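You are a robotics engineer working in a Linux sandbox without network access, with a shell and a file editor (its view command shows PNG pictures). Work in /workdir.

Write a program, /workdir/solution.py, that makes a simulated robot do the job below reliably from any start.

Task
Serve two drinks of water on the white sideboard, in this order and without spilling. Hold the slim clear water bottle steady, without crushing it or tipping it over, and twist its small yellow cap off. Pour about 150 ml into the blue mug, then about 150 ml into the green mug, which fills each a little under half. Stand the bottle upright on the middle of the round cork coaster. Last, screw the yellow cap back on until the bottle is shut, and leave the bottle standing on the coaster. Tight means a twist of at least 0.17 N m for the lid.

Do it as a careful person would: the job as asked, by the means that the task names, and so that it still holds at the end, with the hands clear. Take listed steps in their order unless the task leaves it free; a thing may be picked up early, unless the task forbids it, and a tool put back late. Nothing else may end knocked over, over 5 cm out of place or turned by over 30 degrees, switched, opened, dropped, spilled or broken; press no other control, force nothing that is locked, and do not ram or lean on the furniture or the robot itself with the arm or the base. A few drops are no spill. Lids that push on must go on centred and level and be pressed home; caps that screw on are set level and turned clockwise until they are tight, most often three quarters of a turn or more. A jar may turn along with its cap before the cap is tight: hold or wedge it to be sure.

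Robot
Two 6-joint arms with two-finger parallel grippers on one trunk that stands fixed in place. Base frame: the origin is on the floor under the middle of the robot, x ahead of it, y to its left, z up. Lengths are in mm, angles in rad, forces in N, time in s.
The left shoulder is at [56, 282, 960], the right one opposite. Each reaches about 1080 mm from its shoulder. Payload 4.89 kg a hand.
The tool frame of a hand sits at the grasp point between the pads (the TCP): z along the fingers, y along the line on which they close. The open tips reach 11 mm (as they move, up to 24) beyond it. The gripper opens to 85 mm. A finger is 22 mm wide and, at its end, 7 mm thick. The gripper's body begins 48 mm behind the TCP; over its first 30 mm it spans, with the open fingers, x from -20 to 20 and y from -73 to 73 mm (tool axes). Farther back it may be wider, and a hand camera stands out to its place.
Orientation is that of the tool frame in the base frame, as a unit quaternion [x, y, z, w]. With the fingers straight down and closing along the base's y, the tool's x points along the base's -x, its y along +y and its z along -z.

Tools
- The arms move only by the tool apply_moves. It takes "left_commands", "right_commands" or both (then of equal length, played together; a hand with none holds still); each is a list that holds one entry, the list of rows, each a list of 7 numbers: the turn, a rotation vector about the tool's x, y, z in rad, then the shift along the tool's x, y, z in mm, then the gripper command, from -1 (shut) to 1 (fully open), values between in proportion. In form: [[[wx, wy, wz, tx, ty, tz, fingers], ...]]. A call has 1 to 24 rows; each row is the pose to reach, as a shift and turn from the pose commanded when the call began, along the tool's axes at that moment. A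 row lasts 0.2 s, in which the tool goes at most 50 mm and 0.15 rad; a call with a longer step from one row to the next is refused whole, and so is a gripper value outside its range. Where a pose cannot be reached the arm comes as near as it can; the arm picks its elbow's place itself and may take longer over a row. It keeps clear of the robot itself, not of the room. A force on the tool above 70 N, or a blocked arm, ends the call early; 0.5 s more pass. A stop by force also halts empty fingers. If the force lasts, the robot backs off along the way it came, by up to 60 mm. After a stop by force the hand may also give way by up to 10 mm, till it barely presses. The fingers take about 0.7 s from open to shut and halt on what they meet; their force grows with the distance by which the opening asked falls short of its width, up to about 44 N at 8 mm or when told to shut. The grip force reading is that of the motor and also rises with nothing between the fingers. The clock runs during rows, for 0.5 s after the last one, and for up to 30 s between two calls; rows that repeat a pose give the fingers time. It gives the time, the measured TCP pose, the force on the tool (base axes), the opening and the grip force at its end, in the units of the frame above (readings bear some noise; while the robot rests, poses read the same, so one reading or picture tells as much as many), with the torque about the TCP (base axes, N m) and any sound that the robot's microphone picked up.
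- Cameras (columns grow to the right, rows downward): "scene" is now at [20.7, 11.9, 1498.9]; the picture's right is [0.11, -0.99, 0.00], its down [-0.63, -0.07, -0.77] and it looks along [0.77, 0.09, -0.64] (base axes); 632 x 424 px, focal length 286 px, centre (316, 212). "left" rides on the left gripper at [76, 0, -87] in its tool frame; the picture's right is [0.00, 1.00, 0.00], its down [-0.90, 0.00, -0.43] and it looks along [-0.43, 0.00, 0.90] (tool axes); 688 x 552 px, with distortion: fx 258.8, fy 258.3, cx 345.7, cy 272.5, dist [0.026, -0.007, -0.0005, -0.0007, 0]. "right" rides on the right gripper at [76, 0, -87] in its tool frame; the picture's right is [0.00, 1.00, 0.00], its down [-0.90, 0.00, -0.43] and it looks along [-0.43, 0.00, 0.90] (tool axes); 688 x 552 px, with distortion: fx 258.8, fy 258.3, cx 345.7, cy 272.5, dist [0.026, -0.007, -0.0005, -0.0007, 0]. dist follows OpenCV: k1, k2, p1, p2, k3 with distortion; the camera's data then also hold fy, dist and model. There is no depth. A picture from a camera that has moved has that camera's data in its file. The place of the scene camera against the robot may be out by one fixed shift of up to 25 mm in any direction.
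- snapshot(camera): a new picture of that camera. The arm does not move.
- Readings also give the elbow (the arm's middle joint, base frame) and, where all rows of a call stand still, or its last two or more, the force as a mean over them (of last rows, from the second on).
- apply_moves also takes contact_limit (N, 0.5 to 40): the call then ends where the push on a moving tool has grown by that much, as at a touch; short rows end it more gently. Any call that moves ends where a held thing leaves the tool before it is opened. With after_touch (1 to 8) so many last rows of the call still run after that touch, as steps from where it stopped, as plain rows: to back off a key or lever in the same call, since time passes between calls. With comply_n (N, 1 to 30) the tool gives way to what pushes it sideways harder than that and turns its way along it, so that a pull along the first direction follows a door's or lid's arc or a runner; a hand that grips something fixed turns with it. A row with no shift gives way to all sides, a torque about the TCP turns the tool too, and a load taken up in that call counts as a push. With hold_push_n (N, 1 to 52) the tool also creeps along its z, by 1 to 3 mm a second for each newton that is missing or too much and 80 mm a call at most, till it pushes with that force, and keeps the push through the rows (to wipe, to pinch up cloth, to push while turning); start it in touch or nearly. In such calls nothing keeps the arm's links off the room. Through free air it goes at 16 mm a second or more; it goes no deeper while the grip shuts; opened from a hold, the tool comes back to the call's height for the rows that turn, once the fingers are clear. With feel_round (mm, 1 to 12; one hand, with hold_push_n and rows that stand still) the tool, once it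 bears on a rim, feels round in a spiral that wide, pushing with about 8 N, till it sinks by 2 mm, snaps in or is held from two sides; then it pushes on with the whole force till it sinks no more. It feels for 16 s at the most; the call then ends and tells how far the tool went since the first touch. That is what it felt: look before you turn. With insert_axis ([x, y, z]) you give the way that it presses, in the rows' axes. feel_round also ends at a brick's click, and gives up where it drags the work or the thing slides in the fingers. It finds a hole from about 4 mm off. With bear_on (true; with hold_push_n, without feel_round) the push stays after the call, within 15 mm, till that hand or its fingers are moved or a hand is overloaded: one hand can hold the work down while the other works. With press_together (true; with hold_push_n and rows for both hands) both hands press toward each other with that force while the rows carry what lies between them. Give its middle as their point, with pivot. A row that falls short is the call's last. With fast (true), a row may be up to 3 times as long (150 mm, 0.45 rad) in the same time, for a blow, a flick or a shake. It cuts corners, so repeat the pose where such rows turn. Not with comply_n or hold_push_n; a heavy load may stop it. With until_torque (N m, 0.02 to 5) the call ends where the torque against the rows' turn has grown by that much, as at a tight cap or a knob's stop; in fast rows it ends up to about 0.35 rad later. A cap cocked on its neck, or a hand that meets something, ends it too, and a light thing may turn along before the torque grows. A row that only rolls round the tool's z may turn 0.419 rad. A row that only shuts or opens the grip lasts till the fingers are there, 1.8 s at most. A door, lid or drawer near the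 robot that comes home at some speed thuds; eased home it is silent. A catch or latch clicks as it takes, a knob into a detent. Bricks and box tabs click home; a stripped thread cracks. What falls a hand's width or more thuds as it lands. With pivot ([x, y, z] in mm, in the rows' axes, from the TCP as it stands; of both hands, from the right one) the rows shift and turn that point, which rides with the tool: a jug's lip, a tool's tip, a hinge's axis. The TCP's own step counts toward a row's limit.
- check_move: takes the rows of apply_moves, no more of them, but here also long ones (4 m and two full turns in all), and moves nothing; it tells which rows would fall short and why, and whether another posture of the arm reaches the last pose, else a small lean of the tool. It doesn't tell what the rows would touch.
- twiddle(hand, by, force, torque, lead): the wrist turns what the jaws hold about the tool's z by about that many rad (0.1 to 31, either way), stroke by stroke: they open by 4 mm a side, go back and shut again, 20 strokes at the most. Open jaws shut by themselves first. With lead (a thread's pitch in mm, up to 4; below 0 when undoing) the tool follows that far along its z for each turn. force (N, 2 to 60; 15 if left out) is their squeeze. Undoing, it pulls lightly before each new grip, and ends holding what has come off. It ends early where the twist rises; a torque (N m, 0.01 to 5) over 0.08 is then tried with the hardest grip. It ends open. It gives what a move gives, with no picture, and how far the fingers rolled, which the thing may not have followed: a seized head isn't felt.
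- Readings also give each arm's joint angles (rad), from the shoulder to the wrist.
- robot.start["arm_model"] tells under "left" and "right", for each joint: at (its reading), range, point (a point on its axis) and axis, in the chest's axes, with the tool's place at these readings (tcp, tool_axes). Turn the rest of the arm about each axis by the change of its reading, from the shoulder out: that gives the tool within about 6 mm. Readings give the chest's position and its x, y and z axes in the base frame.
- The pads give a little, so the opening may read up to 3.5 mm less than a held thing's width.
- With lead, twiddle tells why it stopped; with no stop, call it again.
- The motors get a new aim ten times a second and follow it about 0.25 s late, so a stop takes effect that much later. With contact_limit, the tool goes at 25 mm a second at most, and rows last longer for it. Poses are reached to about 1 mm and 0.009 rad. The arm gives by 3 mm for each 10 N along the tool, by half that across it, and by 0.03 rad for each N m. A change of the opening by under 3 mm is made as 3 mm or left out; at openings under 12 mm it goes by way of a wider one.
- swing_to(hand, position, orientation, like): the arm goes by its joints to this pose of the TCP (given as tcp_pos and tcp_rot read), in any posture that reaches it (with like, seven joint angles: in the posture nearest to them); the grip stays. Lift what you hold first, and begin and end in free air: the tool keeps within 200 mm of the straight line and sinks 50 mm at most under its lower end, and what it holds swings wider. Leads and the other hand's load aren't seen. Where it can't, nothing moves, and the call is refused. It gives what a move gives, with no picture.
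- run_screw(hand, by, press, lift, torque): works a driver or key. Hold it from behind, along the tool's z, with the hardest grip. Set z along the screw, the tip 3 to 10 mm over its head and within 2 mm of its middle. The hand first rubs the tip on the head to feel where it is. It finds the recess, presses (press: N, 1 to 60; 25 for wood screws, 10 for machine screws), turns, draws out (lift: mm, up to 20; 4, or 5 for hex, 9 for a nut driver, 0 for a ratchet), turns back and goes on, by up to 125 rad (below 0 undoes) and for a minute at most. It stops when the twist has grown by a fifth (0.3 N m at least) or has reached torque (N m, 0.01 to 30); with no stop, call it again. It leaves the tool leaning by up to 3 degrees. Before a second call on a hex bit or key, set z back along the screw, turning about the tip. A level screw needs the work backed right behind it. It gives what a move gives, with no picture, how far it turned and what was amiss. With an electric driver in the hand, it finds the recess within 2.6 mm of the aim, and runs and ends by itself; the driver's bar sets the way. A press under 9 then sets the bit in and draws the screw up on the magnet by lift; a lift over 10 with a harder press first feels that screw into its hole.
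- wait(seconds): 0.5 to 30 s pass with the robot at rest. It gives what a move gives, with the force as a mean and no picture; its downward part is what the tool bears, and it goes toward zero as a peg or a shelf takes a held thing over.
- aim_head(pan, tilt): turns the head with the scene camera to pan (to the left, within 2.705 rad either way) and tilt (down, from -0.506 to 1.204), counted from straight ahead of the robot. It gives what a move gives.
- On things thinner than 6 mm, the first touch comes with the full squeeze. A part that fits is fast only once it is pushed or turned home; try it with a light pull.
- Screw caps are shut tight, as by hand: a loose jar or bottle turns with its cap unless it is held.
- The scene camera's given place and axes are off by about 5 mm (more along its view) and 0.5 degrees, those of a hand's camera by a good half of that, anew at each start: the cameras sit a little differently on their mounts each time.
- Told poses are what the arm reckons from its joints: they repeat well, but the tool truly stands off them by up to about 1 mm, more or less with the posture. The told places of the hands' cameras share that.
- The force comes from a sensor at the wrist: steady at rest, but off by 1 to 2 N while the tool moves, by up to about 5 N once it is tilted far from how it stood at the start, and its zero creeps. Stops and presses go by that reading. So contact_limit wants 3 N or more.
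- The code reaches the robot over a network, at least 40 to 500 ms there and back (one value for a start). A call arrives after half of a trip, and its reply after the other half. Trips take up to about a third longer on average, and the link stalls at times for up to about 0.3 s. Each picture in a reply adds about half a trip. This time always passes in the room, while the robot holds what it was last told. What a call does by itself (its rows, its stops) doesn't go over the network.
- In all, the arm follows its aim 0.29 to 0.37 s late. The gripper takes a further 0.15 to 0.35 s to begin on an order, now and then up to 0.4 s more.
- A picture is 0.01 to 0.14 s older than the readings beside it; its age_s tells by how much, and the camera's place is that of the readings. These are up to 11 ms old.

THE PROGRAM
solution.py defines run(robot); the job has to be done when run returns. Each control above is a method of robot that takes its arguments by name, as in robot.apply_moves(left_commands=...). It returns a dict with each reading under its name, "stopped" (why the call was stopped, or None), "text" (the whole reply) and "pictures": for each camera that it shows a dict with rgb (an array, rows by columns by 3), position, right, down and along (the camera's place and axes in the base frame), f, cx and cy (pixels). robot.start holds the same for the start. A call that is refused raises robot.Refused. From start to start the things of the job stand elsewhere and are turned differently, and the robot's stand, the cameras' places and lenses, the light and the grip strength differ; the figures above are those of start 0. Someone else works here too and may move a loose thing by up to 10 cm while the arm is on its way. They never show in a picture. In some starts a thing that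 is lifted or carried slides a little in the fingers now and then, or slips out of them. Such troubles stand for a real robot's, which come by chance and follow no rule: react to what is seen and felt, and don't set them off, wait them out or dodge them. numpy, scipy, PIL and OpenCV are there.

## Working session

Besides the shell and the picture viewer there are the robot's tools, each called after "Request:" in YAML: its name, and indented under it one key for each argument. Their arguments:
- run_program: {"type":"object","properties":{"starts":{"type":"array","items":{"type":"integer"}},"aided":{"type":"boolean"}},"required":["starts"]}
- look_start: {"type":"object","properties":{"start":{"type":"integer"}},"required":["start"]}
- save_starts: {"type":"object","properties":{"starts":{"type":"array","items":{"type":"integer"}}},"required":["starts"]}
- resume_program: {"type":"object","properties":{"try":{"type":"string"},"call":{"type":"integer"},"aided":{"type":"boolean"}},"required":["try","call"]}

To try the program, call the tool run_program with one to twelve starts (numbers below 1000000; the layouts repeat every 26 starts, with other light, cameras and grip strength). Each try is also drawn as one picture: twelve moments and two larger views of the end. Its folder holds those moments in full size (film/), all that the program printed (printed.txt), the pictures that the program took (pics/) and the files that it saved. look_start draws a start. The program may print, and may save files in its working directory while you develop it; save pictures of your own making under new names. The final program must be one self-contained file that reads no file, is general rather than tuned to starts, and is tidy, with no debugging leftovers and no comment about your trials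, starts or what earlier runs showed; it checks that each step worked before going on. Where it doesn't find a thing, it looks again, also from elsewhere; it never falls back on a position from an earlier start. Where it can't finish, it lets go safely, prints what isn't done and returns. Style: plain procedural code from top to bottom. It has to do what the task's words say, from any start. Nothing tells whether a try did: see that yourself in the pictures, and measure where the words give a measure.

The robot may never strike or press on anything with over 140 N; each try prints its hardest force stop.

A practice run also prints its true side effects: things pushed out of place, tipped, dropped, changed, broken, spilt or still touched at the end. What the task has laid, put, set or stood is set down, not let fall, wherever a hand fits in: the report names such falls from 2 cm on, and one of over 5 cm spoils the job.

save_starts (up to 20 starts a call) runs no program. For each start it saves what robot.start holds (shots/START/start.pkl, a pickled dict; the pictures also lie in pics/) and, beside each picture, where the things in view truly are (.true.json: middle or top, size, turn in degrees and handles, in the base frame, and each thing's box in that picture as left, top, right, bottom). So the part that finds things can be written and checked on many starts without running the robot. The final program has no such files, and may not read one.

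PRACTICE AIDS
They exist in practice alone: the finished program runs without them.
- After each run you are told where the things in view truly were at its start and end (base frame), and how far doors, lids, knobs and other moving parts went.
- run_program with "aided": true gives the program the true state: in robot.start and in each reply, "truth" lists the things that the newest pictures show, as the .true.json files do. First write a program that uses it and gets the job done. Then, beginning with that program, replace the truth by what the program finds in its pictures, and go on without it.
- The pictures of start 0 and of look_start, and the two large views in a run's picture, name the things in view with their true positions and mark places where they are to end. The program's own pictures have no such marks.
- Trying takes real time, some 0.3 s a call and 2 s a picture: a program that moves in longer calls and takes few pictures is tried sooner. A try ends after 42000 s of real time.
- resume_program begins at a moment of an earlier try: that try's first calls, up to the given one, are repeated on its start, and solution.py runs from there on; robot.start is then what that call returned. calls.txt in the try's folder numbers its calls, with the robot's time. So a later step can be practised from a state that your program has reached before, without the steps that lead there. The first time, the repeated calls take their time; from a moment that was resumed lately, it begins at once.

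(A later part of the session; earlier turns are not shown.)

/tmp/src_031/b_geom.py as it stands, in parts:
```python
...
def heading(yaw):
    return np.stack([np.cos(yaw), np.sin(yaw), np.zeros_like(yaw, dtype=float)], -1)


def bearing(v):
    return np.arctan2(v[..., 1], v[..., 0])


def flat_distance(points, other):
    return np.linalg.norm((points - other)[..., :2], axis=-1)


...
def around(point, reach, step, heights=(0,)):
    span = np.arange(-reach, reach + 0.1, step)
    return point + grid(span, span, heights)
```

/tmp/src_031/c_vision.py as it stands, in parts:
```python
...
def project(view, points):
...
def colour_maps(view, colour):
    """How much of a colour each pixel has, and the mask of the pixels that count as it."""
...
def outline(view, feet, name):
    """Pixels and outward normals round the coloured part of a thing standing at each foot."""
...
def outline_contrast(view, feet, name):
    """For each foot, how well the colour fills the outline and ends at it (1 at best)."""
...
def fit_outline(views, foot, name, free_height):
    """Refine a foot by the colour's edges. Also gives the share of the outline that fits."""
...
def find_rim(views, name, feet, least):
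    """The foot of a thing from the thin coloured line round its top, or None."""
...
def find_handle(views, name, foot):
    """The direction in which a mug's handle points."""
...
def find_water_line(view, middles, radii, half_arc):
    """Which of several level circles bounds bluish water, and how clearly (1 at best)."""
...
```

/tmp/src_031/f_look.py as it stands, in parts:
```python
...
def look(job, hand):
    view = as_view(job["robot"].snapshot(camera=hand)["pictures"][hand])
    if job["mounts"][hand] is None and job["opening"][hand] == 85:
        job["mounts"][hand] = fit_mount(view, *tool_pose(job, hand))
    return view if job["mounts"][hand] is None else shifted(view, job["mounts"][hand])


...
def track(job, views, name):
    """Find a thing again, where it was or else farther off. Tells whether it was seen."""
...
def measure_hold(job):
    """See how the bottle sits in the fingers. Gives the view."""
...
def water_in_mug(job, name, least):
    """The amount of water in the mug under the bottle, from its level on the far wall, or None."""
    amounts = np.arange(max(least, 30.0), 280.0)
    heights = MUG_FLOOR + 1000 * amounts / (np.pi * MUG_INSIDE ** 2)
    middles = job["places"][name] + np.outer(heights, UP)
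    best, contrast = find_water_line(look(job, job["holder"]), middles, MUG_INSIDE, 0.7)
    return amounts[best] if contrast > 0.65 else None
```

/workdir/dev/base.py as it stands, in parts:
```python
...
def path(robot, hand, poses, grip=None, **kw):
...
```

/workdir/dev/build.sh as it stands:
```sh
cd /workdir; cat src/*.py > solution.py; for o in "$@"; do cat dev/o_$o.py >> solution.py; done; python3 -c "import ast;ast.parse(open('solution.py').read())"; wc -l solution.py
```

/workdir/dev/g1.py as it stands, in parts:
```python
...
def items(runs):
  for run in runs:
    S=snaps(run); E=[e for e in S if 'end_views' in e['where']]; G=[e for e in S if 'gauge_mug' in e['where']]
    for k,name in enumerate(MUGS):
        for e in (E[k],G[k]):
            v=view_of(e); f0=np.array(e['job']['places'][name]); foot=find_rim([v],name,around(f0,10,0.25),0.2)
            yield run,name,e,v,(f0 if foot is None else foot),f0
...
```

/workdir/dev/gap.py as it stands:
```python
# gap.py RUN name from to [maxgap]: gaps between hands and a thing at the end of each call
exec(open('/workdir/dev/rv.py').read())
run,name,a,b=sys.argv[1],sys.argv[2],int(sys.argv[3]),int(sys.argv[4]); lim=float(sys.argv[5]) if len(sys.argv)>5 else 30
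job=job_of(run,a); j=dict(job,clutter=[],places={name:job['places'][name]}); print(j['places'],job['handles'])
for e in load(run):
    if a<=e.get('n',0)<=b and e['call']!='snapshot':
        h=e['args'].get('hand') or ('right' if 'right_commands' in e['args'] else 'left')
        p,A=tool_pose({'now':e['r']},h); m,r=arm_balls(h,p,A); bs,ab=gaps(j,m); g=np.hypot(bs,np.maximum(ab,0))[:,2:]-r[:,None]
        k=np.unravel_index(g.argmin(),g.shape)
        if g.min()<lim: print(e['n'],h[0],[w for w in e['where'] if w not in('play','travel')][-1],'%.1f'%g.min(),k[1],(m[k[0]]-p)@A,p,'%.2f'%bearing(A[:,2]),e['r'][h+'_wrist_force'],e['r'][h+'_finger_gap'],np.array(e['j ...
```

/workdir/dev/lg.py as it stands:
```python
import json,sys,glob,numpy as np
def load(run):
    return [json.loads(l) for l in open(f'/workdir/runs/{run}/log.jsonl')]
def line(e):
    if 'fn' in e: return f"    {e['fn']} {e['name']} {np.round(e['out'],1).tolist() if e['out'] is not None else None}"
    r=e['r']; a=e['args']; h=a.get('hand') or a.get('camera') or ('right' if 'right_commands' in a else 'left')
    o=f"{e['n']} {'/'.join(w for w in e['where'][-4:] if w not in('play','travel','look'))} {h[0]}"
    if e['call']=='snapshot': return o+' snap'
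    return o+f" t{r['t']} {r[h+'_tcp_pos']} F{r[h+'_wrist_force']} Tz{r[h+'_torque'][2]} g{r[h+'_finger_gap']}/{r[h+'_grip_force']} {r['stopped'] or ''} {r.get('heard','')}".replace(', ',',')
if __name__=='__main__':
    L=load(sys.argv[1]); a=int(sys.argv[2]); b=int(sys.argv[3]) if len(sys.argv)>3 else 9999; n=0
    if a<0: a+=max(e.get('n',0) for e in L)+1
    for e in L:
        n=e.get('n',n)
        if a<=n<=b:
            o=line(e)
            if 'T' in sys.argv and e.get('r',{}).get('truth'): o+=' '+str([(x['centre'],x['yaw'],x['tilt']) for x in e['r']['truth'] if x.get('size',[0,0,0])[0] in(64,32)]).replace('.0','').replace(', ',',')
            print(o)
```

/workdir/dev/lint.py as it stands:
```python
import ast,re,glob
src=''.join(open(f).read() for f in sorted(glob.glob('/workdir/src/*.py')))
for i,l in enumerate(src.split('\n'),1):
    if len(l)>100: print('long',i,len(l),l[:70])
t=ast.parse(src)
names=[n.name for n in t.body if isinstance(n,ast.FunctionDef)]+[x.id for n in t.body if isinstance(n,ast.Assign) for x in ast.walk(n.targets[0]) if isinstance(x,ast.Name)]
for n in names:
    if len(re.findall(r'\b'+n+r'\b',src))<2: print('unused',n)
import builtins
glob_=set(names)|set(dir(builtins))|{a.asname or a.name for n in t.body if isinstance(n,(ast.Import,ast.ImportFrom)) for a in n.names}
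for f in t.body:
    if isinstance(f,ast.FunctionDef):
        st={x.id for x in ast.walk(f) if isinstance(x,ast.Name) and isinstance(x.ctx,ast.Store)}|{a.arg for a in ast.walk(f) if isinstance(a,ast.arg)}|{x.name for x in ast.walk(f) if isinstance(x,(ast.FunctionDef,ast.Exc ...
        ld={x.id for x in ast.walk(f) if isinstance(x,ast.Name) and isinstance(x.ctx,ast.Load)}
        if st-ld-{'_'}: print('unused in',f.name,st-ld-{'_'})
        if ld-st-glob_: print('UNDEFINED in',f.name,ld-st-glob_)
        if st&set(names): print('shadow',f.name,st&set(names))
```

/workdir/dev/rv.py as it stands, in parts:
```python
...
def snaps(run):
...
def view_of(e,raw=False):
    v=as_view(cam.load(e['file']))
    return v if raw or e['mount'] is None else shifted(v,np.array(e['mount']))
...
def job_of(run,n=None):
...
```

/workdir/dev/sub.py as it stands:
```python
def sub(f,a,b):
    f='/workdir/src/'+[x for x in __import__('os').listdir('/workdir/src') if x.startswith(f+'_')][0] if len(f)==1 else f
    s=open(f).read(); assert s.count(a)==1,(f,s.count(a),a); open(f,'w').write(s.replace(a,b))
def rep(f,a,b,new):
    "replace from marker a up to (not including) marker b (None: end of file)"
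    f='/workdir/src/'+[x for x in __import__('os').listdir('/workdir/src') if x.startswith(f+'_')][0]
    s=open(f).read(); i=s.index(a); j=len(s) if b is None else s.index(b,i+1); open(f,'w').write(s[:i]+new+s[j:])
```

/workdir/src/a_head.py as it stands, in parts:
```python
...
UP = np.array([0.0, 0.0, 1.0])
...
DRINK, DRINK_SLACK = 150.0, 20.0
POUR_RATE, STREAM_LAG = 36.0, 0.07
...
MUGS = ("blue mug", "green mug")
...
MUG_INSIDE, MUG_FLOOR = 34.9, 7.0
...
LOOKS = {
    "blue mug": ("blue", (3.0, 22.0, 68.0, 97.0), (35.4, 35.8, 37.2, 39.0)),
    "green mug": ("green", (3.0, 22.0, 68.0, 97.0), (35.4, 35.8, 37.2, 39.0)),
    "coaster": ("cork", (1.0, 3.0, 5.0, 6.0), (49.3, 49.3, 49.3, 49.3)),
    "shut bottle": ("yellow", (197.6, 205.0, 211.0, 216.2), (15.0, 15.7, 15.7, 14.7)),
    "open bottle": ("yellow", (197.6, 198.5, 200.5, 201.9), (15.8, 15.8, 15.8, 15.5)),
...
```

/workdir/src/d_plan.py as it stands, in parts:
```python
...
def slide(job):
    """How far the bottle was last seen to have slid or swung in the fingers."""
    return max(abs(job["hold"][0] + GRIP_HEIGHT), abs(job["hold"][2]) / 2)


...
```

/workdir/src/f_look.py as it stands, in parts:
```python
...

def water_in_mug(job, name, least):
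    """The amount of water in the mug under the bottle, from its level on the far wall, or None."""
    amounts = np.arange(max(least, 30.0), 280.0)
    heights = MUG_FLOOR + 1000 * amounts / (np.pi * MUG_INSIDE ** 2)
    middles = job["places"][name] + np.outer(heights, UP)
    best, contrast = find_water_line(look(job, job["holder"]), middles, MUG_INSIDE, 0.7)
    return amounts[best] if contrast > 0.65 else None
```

View /tmp/m.png

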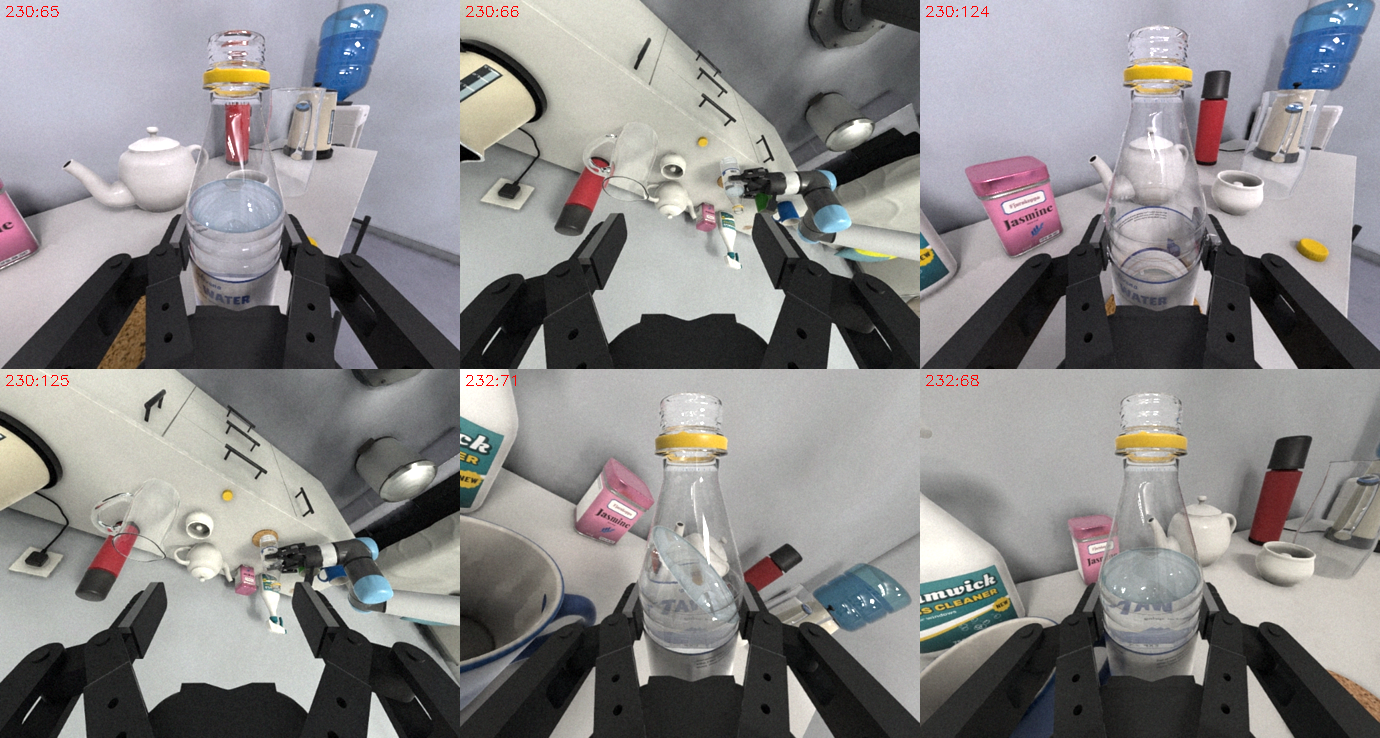

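```bash
cd /workdir
cat > dev/tr.py <<'E'
# collects all track() cases from logs -> /tmp/tr.pkl
exec(open('/workdir/dev/rv.py').read())
D=[]
for run in sorted(os.listdir('/workdir/runs')):
    if run<'017' or not os.path.exists(f'/workdir/runs/{run}/log.jsonl'): continue
    try: S={e['n']:e for e in snaps(run)}
    except Exception: continue
    last=[]; H=None
    for e in load(run):
        if e.get('call')=='snapshot': last=(last+[e['n']])[-2:]
        if 'job' in e and 'handles' in e['job']:
            if H and H!=e['job']['handles']: print(run,e['n'],[(k,np.degrees(bearing(np.array(H[k]))).round(),np.degrees(bearing(np.array(v))).round()) for k,v in e['job']['handles'].items() if v!=H[k]])
            H=e['job']['handles']
        if e.get('fn')=='find' and 'track' in e['where'] and e['out'] and len(last)==2 and 'job' in S[last[1]]:
            name=e['name'][0]; P=S[last[1]]['job']['places']
            if name in P: D.append((run,[S[n] for n in last],name,np.array(P[name]),np.array(e['out'])))
pickle.dump(D,open('/tmp/tr.pkl','wb')); print(len(D))
E
python3 dev/tr.py | head -30
cat > dev/tr2.py <<'E'
exec(open('/workdir/dev/rv.py').read())
def spill(view,name,foot,old):
    mask=colour_maps(view,LOOKS[name][0])[1]
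    hulls=[cv2.convexHull(p.round().astype(np.int32)) for p in outline(view,np.array([foot,old]),name)[0]]
    new=cv2.fillConvexPoly(0*mask,hulls[0],1); was=cv2.dilate(cv2.fillConvexPoly(0*mask,hulls[1],1),np.ones((5,5)))
    return (mask*new*(1-was)).sum()/(new.sum()+1)
for run,E,name,old,new in pickle.load(open('/tmp/tr.pkl','rb')):
    d=flat_distance(old,new)
    if d>6:
        o=''
        for e in E:
            v=view_of(e); c=outline_contrast(v,np.array([new,old]),name)
            if c[0]>.3: P=outline(v,np.array([new,old]),name)[0]; o+=' | r%.0f c%.2f %.2f px%.1f spill%.2f sh%.2f'%(np.linalg.norm(new-v['position']),*c,np.linalg.norm(P[0]-P[1],axis=1).mean(),spill(v,name,new,old),fit_outline([v],new,name,False)[1])
        print(run,E[1]['n'],name[:5],'%.0f'%d,new[:2].round(),o)
E
python3 dev/tr2.py | head -90
```

```text
020_start48 136 [('blue mug', np.float64(-28.0), np.float64(34.0))]
021_start90 84 [('blue mug', np.float64(178.0), np.float64(172.0))]
024_start140 93 [('blue mug', np.float64(-154.0), np.float64(-159.0))]
027_start199 99 [('blue mug', np.float64(-171.0), np.float64(29.0))]
027_start202 244 [('green mug', np.float64(57.0), np.float64(63.0))]
031_start230 67 [('green mug', np.float64(-137.0), np.float64(34.0))]
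031_start230 74 [('green mug', np.float64(34.0), np.float64(80.0))]
031_start230 126 [('blue mug', np.float64(-28.0), np.float64(34.0))]
031_start232 64 [('blue mug', np.float64(-79.0), np.float64(86.0))]
031_start232 146 [('blue mug', np.float64(86.0), np.float64(-91.0))]
1606
017_start101 121 coast 6 [ 839. -392.]  | r915 c0.72 0.71 px1.3 spill0.00 sh0.74
017_start109 80 green 8 [856.  73.]  | r351 c0.74 0.76 px4.2 spill0.01 sh0.67 | r701 c0.73 0.77 px2.0 spill0.00 sh0.74
017_start111 82 blue  9 [992. 209.]  | r862 c0.88 0.86 px1.7 spill0.00 sh0.91
017_start111 94 blue  9 [984. 204.]  | r422 c0.92 0.88 px4.1 spill0.00 sh0.98 | r854 c0.84 0.87 px1.7 spill0.00 sh0.91
017_start111 106 blue  9 [992. 209.]  | r862 c0.85 0.85 px1.7 spill0.00 sh0.91
019_start111 87 blue  11 [993. 210.]  | r886 c0.89 0.81 px1.9 spill0.00 sh0.91
020_start103 227 shut  13 [ 686. -357.]  | r833 c0.79 0.21 px3.2 spill0.00 sh1.00 | r633 c0.91 0.20 px6.8 spill0.12 sh1.00
020_start111 86 blue  10 [992. 209.]  | r884 c0.87 0.84 px1.7 spill0.00 sh0.91
020_start111 94 blue  6 [992. 209.]  | r884 c0.86 0.91 px1.1 spill0.00 sh0.91
020_start111 273 green 7 [738. 162.]  | r887 c0.92 0.95 px1.4 spill0.00 sh0.93
020_start39 284 shut  11 [ 767. -280.]  | r796 c0.85 0.15 px3.0 spill0.00 sh1.00 | r659 c0.97 0.28 px5.6 spill0.10 sh1.00
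020_start48 135 blue  36 [776. 177.]  | r948 c0.65 0.58 px6.0 spill0.00 sh0.67
020_start48 157 blue  36 [765. 143.]  | r918 c0.85 0.36 px6.1 spill0.09 sh0.91
020_start48 217 shut  8 [ 816. -212.]  | r363 c1.00 0.79 px6.9 spill0.08 sh0.87 | r682 c0.64 0.21 px4.0 spill0.00 sh0.78
020_start48 256 shut  13 [ 818. -209.]  | r773 c0.64 0.04 px4.5 spill0.01 sh1.00 | r679 c0.87 0.21 px6.1 spill0.13 sh1.00
021_start109 85 green 8 [856.  73.]  | r342 c0.89 0.89 px4.9 spill0.02 sh0.83 | r840 c0.75 0.76 px1.6 spill0.00 sh0.78
021_start90 83 blue  94 [ 736. -131.]  | r268 c0.39 0.00 px115.6 spill0.36 sh0.37 | r587 c0.84 0.00 px34.6 spill0.71 sh0.89
022_start90 245 blue  6 [ 735. -137.]  | r902 c0.58 0.53 px1.3 spill0.00 sh0.70
023_start111 113 blue  7 [991. 209.]  | r881 c0.89 0.90 px1.3 spill0.00 sh0.91
023_start111 121 blue  6 [992. 209.]  | r881 c0.87 0.91 px1.1 spill0.00 sh0.91
024_start140 92 blue  14 [983. 159.]  | r964 c0.51 0.39 px2.9 spill0.00 sh0.57
024_start140 132 blue  9 [984. 153.]  | r825 c0.91 0.83 px2.0 spill0.00 sh0.91
024_start140 237 blue  10 [982. 146.]  | r702 c0.84 0.49 px3.9 spill0.04 sh0.89
024_start156 89 blue  7 [929. 244.]  | r858 c0.95 0.91 px1.5 spill0.00 sh0.93
025_start188 193 blue  9 [1038.   46.]  | r1099 c0.35 0.38 px2.4 spill0.00 sh0.52
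025_start188 270 blue  8 [1031.   49.]  | r763 c0.95 0.93 px1.6 spill0.00 sh0.96 | r900 c0.41 0.32 px2.3 spill0.00 sh0.43
025_start194 48 shut  64 [787. -17.]  | r643 c0.66 0.00 px29.1 spill0.68 sh1.00 | r667 c0.72 0.00 px35.1 spill0.69 sh0.98
025_start207 57 cap 49 [ 677. -440.]  | r514 c0.99 0.00 px31.9 spill0.81 sh1.00
025_start207 318 cap 6 [ 822. -160.]  | r735 c0.66 0.43 px1.8 spill0.00 sh1.00 | r601 c0.66 0.52 px2.7 spill0.00 sh1.00
027_start194 79 blue  59 [ 768. -117.]  | r585 c0.85 0.02 px22.2 spill0.52 sh0.87
027_start199 98 blue  59 [847. 359.]  | r948 c0.49 0.47 px10.8 spill0.00 sh0.57
027_start199 123 blue  62 [823. 302.]  | r894 c0.54 0.37 px11.9 spill0.12 sh0.72
027_start202 167 green 16 [ 754. -206.]  | r746 c0.90 0.21 px8.1 spill0.08 sh0.93 | r551 c0.91 0.26 px8.3 spill0.02 sh0.89
027_start202 243 green 14 [ 759. -193.]  | r740 c0.91 0.23 px6.9 spill0.05 sh0.93 | r556 c0.91 0.35 px7.1 spill0.01 sh0.91
027_start207 317 blue  6 [677. -31.]  | r601 c0.89 0.62 px3.7 spill0.01 sh0.96 | r887 c0.94 0.93 px1.2 spill0.00 sh0.96
031_start213 68 green 6 [855.  75.]  | r330 c0.98 0.98 px4.2 spill0.02 sh0.93 | r838 c0.68 0.73 px1.3 spill0.00 sh0.74
031_start213 79 green 11 [861.  84.]  | r847 c0.88 0.83 px2.1 spill0.00 sh0.91
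031_start213 204 blue  9 [732.  -3.]  | r873 c0.96 0.90 px1.8 spill0.00 sh0.96
031_start213 235 blue  9 [729. -12.]  | r611 c0.92 0.47 px4.7 spill0.02 sh0.93 | r865 c0.95 0.96 px1.8 spill0.00 sh0.96
031_start214 181 blue  8 [1031.   51.]  | r768 c0.92 0.78 px2.5 spill0.00 sh0.93 | r902 c0.44 0.40 px2.3 spill0.00 sh0.48
031_start216 67 blue  7 [850. 282.]  | r989 c0.89 0.76 px1.4 spill0.00 sh0.91
031_start220 80 blue  82 [ 755. -128.]  | r851 c0.34 0.00 px33.5 spill0.20 sh0.37 | r572 c0.80 0.00 px31.5 spill0.67 sh0.83
031_start220 185 coast 6 [ 641. -560.]  | r987 c0.52 0.52 px1.4 spill0.00 sh0.82
031_start221 205 green 8 [848.  44.]  | r928 c0.48 0.50 px1.3 spill0.00 sh0.57
031_start221 238 green 10 [845.  35.]  | r652 c0.89 0.48 px4.2 spill0.04 sh0.93 | r920 c0.53 0.49 px1.6 spill0.00 sh0.61
031_start222 93 blue  10 [756. 132.]  | r878 c0.49 0.49 px2.0 spill0.00 sh0.59
031_start222 107 blue  7 [753. 126.]  | r904 c0.81 0.72 px1.2 spill0.00 sh0.89
031_start222 165 blue  9 [753. 118.]  | r572 c0.80 0.46 px4.0 spill0.01 sh0.87 | r898 c0.77 0.86 px2.2 spill0.00 sh0.93
031_start230 66 green 16 [793.  -7.]  | r884 c0.41 0.46 px2.8 spill0.00 sh0.57
031_start230 73 green 12 [789. -19.]  | r353 c0.48 0.10 px15.9 spill0.04 sh0.58 | r874 c0.93 0.71 px2.1 spill0.00 sh0.93
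031_start230 125 blue  59 [789. 197.]  | r968 c0.55 0.55 px9.5 spill0.00 sh0.57
031_start230 187 green 7 [798. -15.]  | r648 c0.95 0.78 px3.2 spill0.00 sh0.98 | r807 c0.93 0.84 px1.7 spill0.00 sh0.93
031_start230 187 blue  59 [767. 142.]  | r572 c0.93 0.05 px29.1 spill0.57 sh0.93 | r918 c0.94 0.23 px9.5 spill0.20 sh0.96
031_start232 63 blue  20 [822. -38.]  | r729 c0.59 0.48 px8.5 spill0.04 sh0.67
031_start232 145 blue  22 [804. -27.]  | r656 c0.69 0.36 px6.9 spill0.03 sh0.72 | r742 c0.51 0.06 px9.0 spill0.17 sh0.52
```

```bash
cd /workdir && python3 - <<'E'
import sys; sys.path.insert(0,'dev')
from sub import sub,rep
sub('f','''            job["places"][name] = foot
            if name in MUGS and flat_distance(foot, old) > 12:
                job["handles"][name] = find_handle(views, name, foot)
            return True
''','''            if name == "open bottle" or any(fits_better(view, name, foot, old) for view in views):
                job["places"][name] = foot
            return True
''')
sub('c','''def rim_contrast(''','''def fits_better(view, name, foot, other):
    """Whether a view shows a thing at one foot rather than the other, clearly for its distance."""
    here, there = outline_contrast(view, np.array([foot, other]), name)
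    return here - there > np.linalg.norm(foot - view["position"]) / 2500


def rim_contrast(''')
E
cat > /tmp/a.py <<'E'
exec(open('/workdir/dev/rv.py').read())
for run in sorted(os.listdir('/workdir/runs')):
    if run[:3] not in('024','025','031'): continue
    for e in snaps(run):
        if e['where'][-3:]==['aim_at_mug','measure_hold','look']:
            job=job_of(run,e['n']); name=[m for m in MUGS if job['served'][m]<100][0] if 'served' in job else None
            if not name: continue
            v=view_of(e); old=job['places'][name]; t=time.time(); F=around(old,45,1); c=rim_contrast(v,F,name); b=F[c.argmax()]
            print(run[-3:],e['n'],name[0],(b-old)[:2],'%.2f %.2f'%(c.max(),c[flat_distance(F,b)>12].max()),end=' | ')
print(time.time()-t)
E
python3 /tmp/a.py | cut -c1-3500
```

```text
133 89 b [1. 0.] 0.44 0.05 | 133 130 g [ 1. -1.] 0.37 0.08 | 140 99 b [-4. -8.] 0.39 0.05 | 140 140 g [-2. -5.] 0.35 0.04 | 156 91 b [-1. -3.] 0.41 0.04 | 156 132 g [-2. -2.] 0.27 0.04 | 157 95 b [ 1. -2.] 0.43 0.06 | 157 134 g [ 1. -2.] 0.41 0.06 | 188 88 b [1. 2.] 0.46 0.05 | 188 145 g [0. 1.] 0.36 0.03 | 195 90 b [1. 1.] 0.43 0.05 | 195 167 g [-1.  0.] 0.36 0.06 | 207 70 b [ 0. -1.] 0.38 0.05 | 207 134 g [3. 0.] 0.37 0.10 | 211 75 b [-3. -1.] 0.42 0.06 | 211 110 g [-2. -1.] 0.39 0.09 | 213 81 b [0. 0.] 0.40 0.05 | 213 95 g [-2. -6.] 0.30 0.09 | 214 77 b [-2. -1.] 0.45 0.04 | 214 92 g [-1.  0.] 0.36 0.03 | 216 77 b [-1.  0.] 0.47 0.07 | 216 92 g [ 0. -2.] 0.39 0.04 | 220 109 b [-1. -2.] 0.39 0.08 | 220 142 g [ 1. -2.] 0.31 0.06 | 221 105 b [ 0. -4.] 0.44 0.05 | 221 119 g [-2. -2.] 0.38 0.06 | 222 80 b [ 1. -3.] 0.46 0.04 | 222 95 g [ 0. -4.] 0.41 0.10 | 225 74 b [0. 2.] 0.43 0.11 | 225 89 g [-1.  0.] 0.38 0.05 | 230 80 b [1. 2.] 0.46 0.05 | 230 94 g [3. 2.] 0.43 0.08 |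 231 70 b [0. 1.] 0.42 0.10 | 231 84 g [-2.  0.] 0.34 0.04 | 232 71 b [-19.  10.] 0.34 0.07 | 232 85 b [-19.  11.] 0.31 0.09 | 232 99 b [-19.  11.] 0.31 0.08 | 232 113 b [-19.  10.] 0.34 0.08 | 232 127 b [-19.  10.] 0.33 0.07 | 232 171 b [1. 3.] 0.42 0.05 | 232 185 g [0. 1.] 0.33 0.09 | 233 76 b [-1. -1.] 0.49 0.06 | 233 119 g [0. 2.] 0.36 0.11 | 0.1290574073791504
```

```bash
cd /workdir && python3 - <<'E'
import sys; sys.path.insert(0,'dev')
from sub import sub,rep
sub('h','''        foot = find_rim([measure_hold(job)], name, around(job["places"][name], 14, 0.5), 0.25)
        if foot is not None and slide(job) < 9:
            job["places"][name] = foot
            return plan
''','''        aim = job["places"][name]
        foot = find_rim([measure_hold(job)], name, around(aim, 45, 0.75), 0.2)
        if foot is not None:
            job["places"][name] = foot
            if flat_distance(foot, aim) < 14 and slide(job) < 9:
                return plan
''')
E
cat > dev/gm.py <<'E'
# gm.py RUNS: draws the mug gauge on its pictures -> /tmp/m.png
exec(open('/workdir/dev/rv.py').read())
T=[]
for run in sys.argv[1:]:
    for e in snaps(run):
        if 'water_in_mug' in e['where']:
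            job=job_of(run,e['n']); name=[m for m in MUGS if job['served'][m]>0][-1]; v=view_of(e)
            am=np.arange(30.,280); mid=job['places'][name]+np.outer(MUG_FLOOR+1000*am/(np.pi*MUG_INSIDE**2),UP)
            b,c=find_water_line(v,mid,MUG_INSIDE,.7)
            P=project(v,mid[b]+MUG_INSIDE*heading(bearing(mid[0]-v['position'])+np.linspace(-.9,.9,7)))
            x,y=P.mean(0).astype(int); x=np.clip(x,75,613)
            im=np.array(Image.open(e['file']).convert('RGB').crop((x-75,y-75,x+75,y+75)).resize((330,330),Image.BICUBIC)).astype(float); im=np.clip(im*230/np.percentile(im,90),0,255).astype('uint8')
            for p in (P-[x-75,y-75])*2.2: cv2.circle(im,tuple(int(k) for k in p),1,(255,0,0),-1)
            cv2.putText(im,'%s:%d %.0f %.2f'%(run[-3:],e['n'],am[b],c),(4,16),0,.5,(255,0,0),1); T.append(im); print(run,e['n'],name,am[b],'%.2f'%c,job['hold'],job['holder'],'%.0f'%job['water'])
T+=[0*T[0]]*(-len(T)%4)
Image.fromarray(np.vstack([np.hstack(T[i:i+4]) for i in range(0,len(T),4)])).save('/tmp/m.png')
E
python3 dev/gm.py 031_start230 031_start233 031_start220 031_start222 | head
```

```text
031_start230 84 blue mug 153.0 0.99 [-115.    -0.2    1.9] left 260
031_start230 98 green mug 168.0 0.66 [-113.1   -0.4    5.4] left 110
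031_start233 80 blue mug 152.0 0.99 [-112.9    0.4    2.2] left 261
031_start233 123 green mug 157.0 0.63 [-112.8   -1.4    1.4] right 111
031_start233 125 green mug 164.0 0.70 [-112.8   -1.4    1.4] right 111
031_start220 113 blue mug 147.0 0.99 [-113.2   -0.7    0.6] left 263
031_start220 146 green mug 154.0 0.99 [-116.6   -0.2   -4. ] left 113
031_start222 84 blue mug 158.0 1.00 [-111.3    0.3    1.4] left 261
031_start222 99 green mug 143.0 0.99 [-112.4    0.2    1.5] left 111
```

View /tmp/m.png

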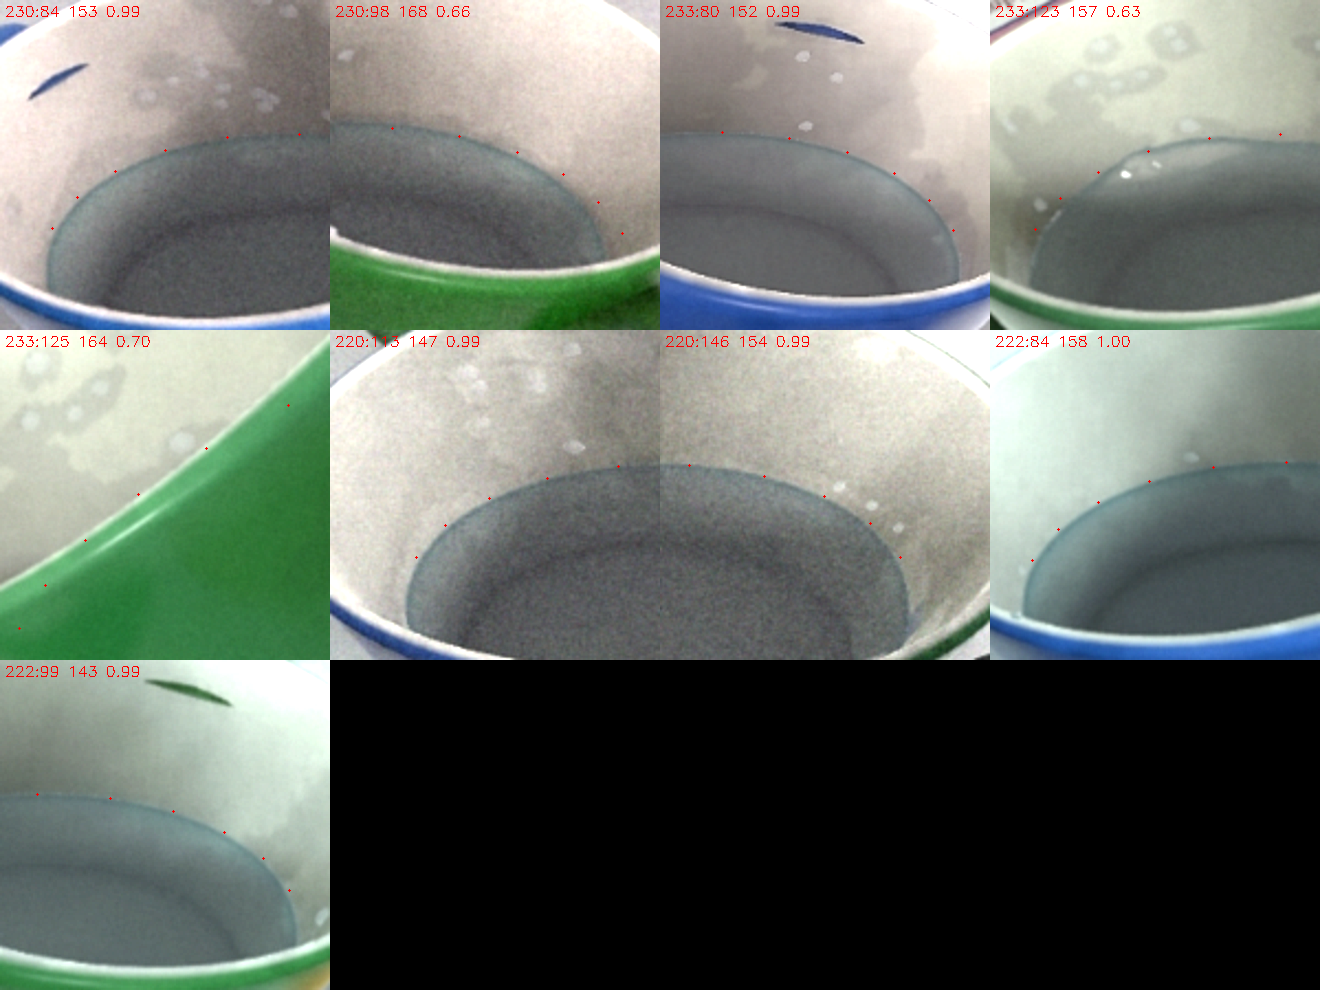

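```bash
cd /workdir && python3 - <<'E'
import sys; sys.path.insert(0,'dev')
from sub import sub,rep
rep('f','def water_in_mug(',None,'''def water_in_mug(job, name, least):
    """The amount of water in the mug under the bottle, from its level on the far wall, or None."""
    job["now"] = job["robot"].wait(seconds=2)
    view = look(job, job["holder"])
    foot = find_rim([view], name, around(job["places"][name], 14, 0.5), 0.2)
    if foot is None:
        return None
    amounts = np.arange(max(least, 30.0), 280.0)
    heights = MUG_FLOOR + 1000 * amounts / (np.pi * MUG_INSIDE ** 2)
    best, contrast = find_water_line(view, foot + np.outer(heights, UP), MUG_INSIDE, 0.7)
    return amounts[best] if contrast > 0.8 else None
''')
E
cat > /tmp/a.py <<'E'
exec(open('/workdir/dev/rv.py').read())
for run in sorted(os.listdir('/workdir/runs')):
    if run[:3] not in('025','031'): continue
    for e in snaps(run):
        if 'water_in_mug' in e['where']:
            job=job_of(run,e['n']); name=[m for m in MUGS if job['served'][m]>0][-1]; v=view_of(e); o=''
            f=find_rim([v],name,around(job['places'][name],14,.5),.2)
            for foot in (job['places'][name],f):
                if foot is None: o+=' none'; continue
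                am=np.arange(30.,280); mid=foot+np.outer(MUG_FLOOR+1000*am/(np.pi*MUG_INSIDE**2),UP)
                b,c=find_water_line(v,mid,MUG_INSIDE,.7); o+=' %.0f %.2f'%(am[b],c)
            print(run[-3:],name[0],o,job['hold'],end=' | ')
E
python3 /tmp/a.py | cut -c1-2500
```

```text
188 b  152 0.99 153 0.99 [-117.3   -0.4   -1.8] | 188 g  138 1.00 137 1.00 [-112.     0.1   -1. ] | 195 b  148 0.99 148 0.99 [-118.     0.2   -2.3] | 195 g  142 0.99 142 0.99 [-116.4    0.1   -3.2] | 207 b  147 0.99 148 0.99 [-115.6    0.4   -1. ] | 207 g  135 0.99 136 0.99 [-112.3   -0.1    0.2] | 211 b  152 0.98 152 0.98 [-117.7   -0.1   -5.7] | 211 g  147 0.97 147 0.97 [-119.2    0.5   -5.7] | 213 b  152 0.98 153 0.99 [-112.2   -0.8    0.5] | 213 g  142 0.99 142 0.99 [-116.3   -0.7   -1.5] | 214 b  154 0.99 153 0.99 [-112.1   -0.1    0.1] | 214 g  144 0.99 146 0.99 [-112.8    0.4   -0.1] | 216 b  149 0.99 148 0.99 [-115.1    0.7   -3.2] | 216 g  146 0.98 148 0.98 [-118.4    0.9   -4.5] | 220 b  147 0.99 149 0.99 [-113.2   -0.7    0.6] | 220 g  154 0.99 154 0.99 [-116.6   -0.2   -4. ] | 221 b  155 0.98 155 0.98 [-112.    -0.1    1.3] | 221 g  143 0.99 142 0.99 [-111.8    0.4    0.8] | 222 b  158 1.00 157 1.00 [-111.3    0.3    1.4] | 222 g  143 0.99 144 0.99 [-112.4    0.2    1.5] | 225 b  154 0.99 154 0.99 [-111.9   -0.4   -2.4] | 225 g  144 0.97 144 0.97 [-111.7   -0.4   -1.9] | 230 b  153 0.99 153 0.99 [-115.    -0.2    1.9] | 230 g  168 0.66 148 0.99 [-113.1   -0.4    5.4] | 231 b  155 0.98 156 0.98 [-112.4   -0.3    1. ] | 231 g  143 0.98 143 0.98 [-112.4   -0.1    1. ] | 232 b  158 0.97 157 0.97 [-111.9    0.4    0.5] | 232 g  142 0.96 141 0.95 [-111.8    0.3    1.1] | 233 b  152 0.99 152 0.99 [-112.9    0.4    2.2] | 233 g  157 0.63 157 0.64 [-112.8   -1.4    1.4] | 233 g  164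 0.70 160 0.72 [-112.8   -1.4    1.4] | 
```

```bash
cd /workdir && python3 - <<'E'
import sys; sys.path.insert(0,'dev')
from sub import sub,rep
sub('a','POUR_RATE, STREAM_LAG = 36.0, 0.07\n','POUR_RATE = 36.0\nSTREAM_LAG = ((110, 260), (18, 0))  # water left in the bottle, and what the stream then lags by\n')
sub('h','lag = STREAM_LAG * max(2 * DRINK - left, 0)','lag = np.interp(left, *STREAM_LAG)')
E
python3 dev/lint.py; sh dev/build.sh log
```

```text
unused in hold_firmly {'foot'}
unused in free_bottle_hand {'foot'}
1752 solution.py
```

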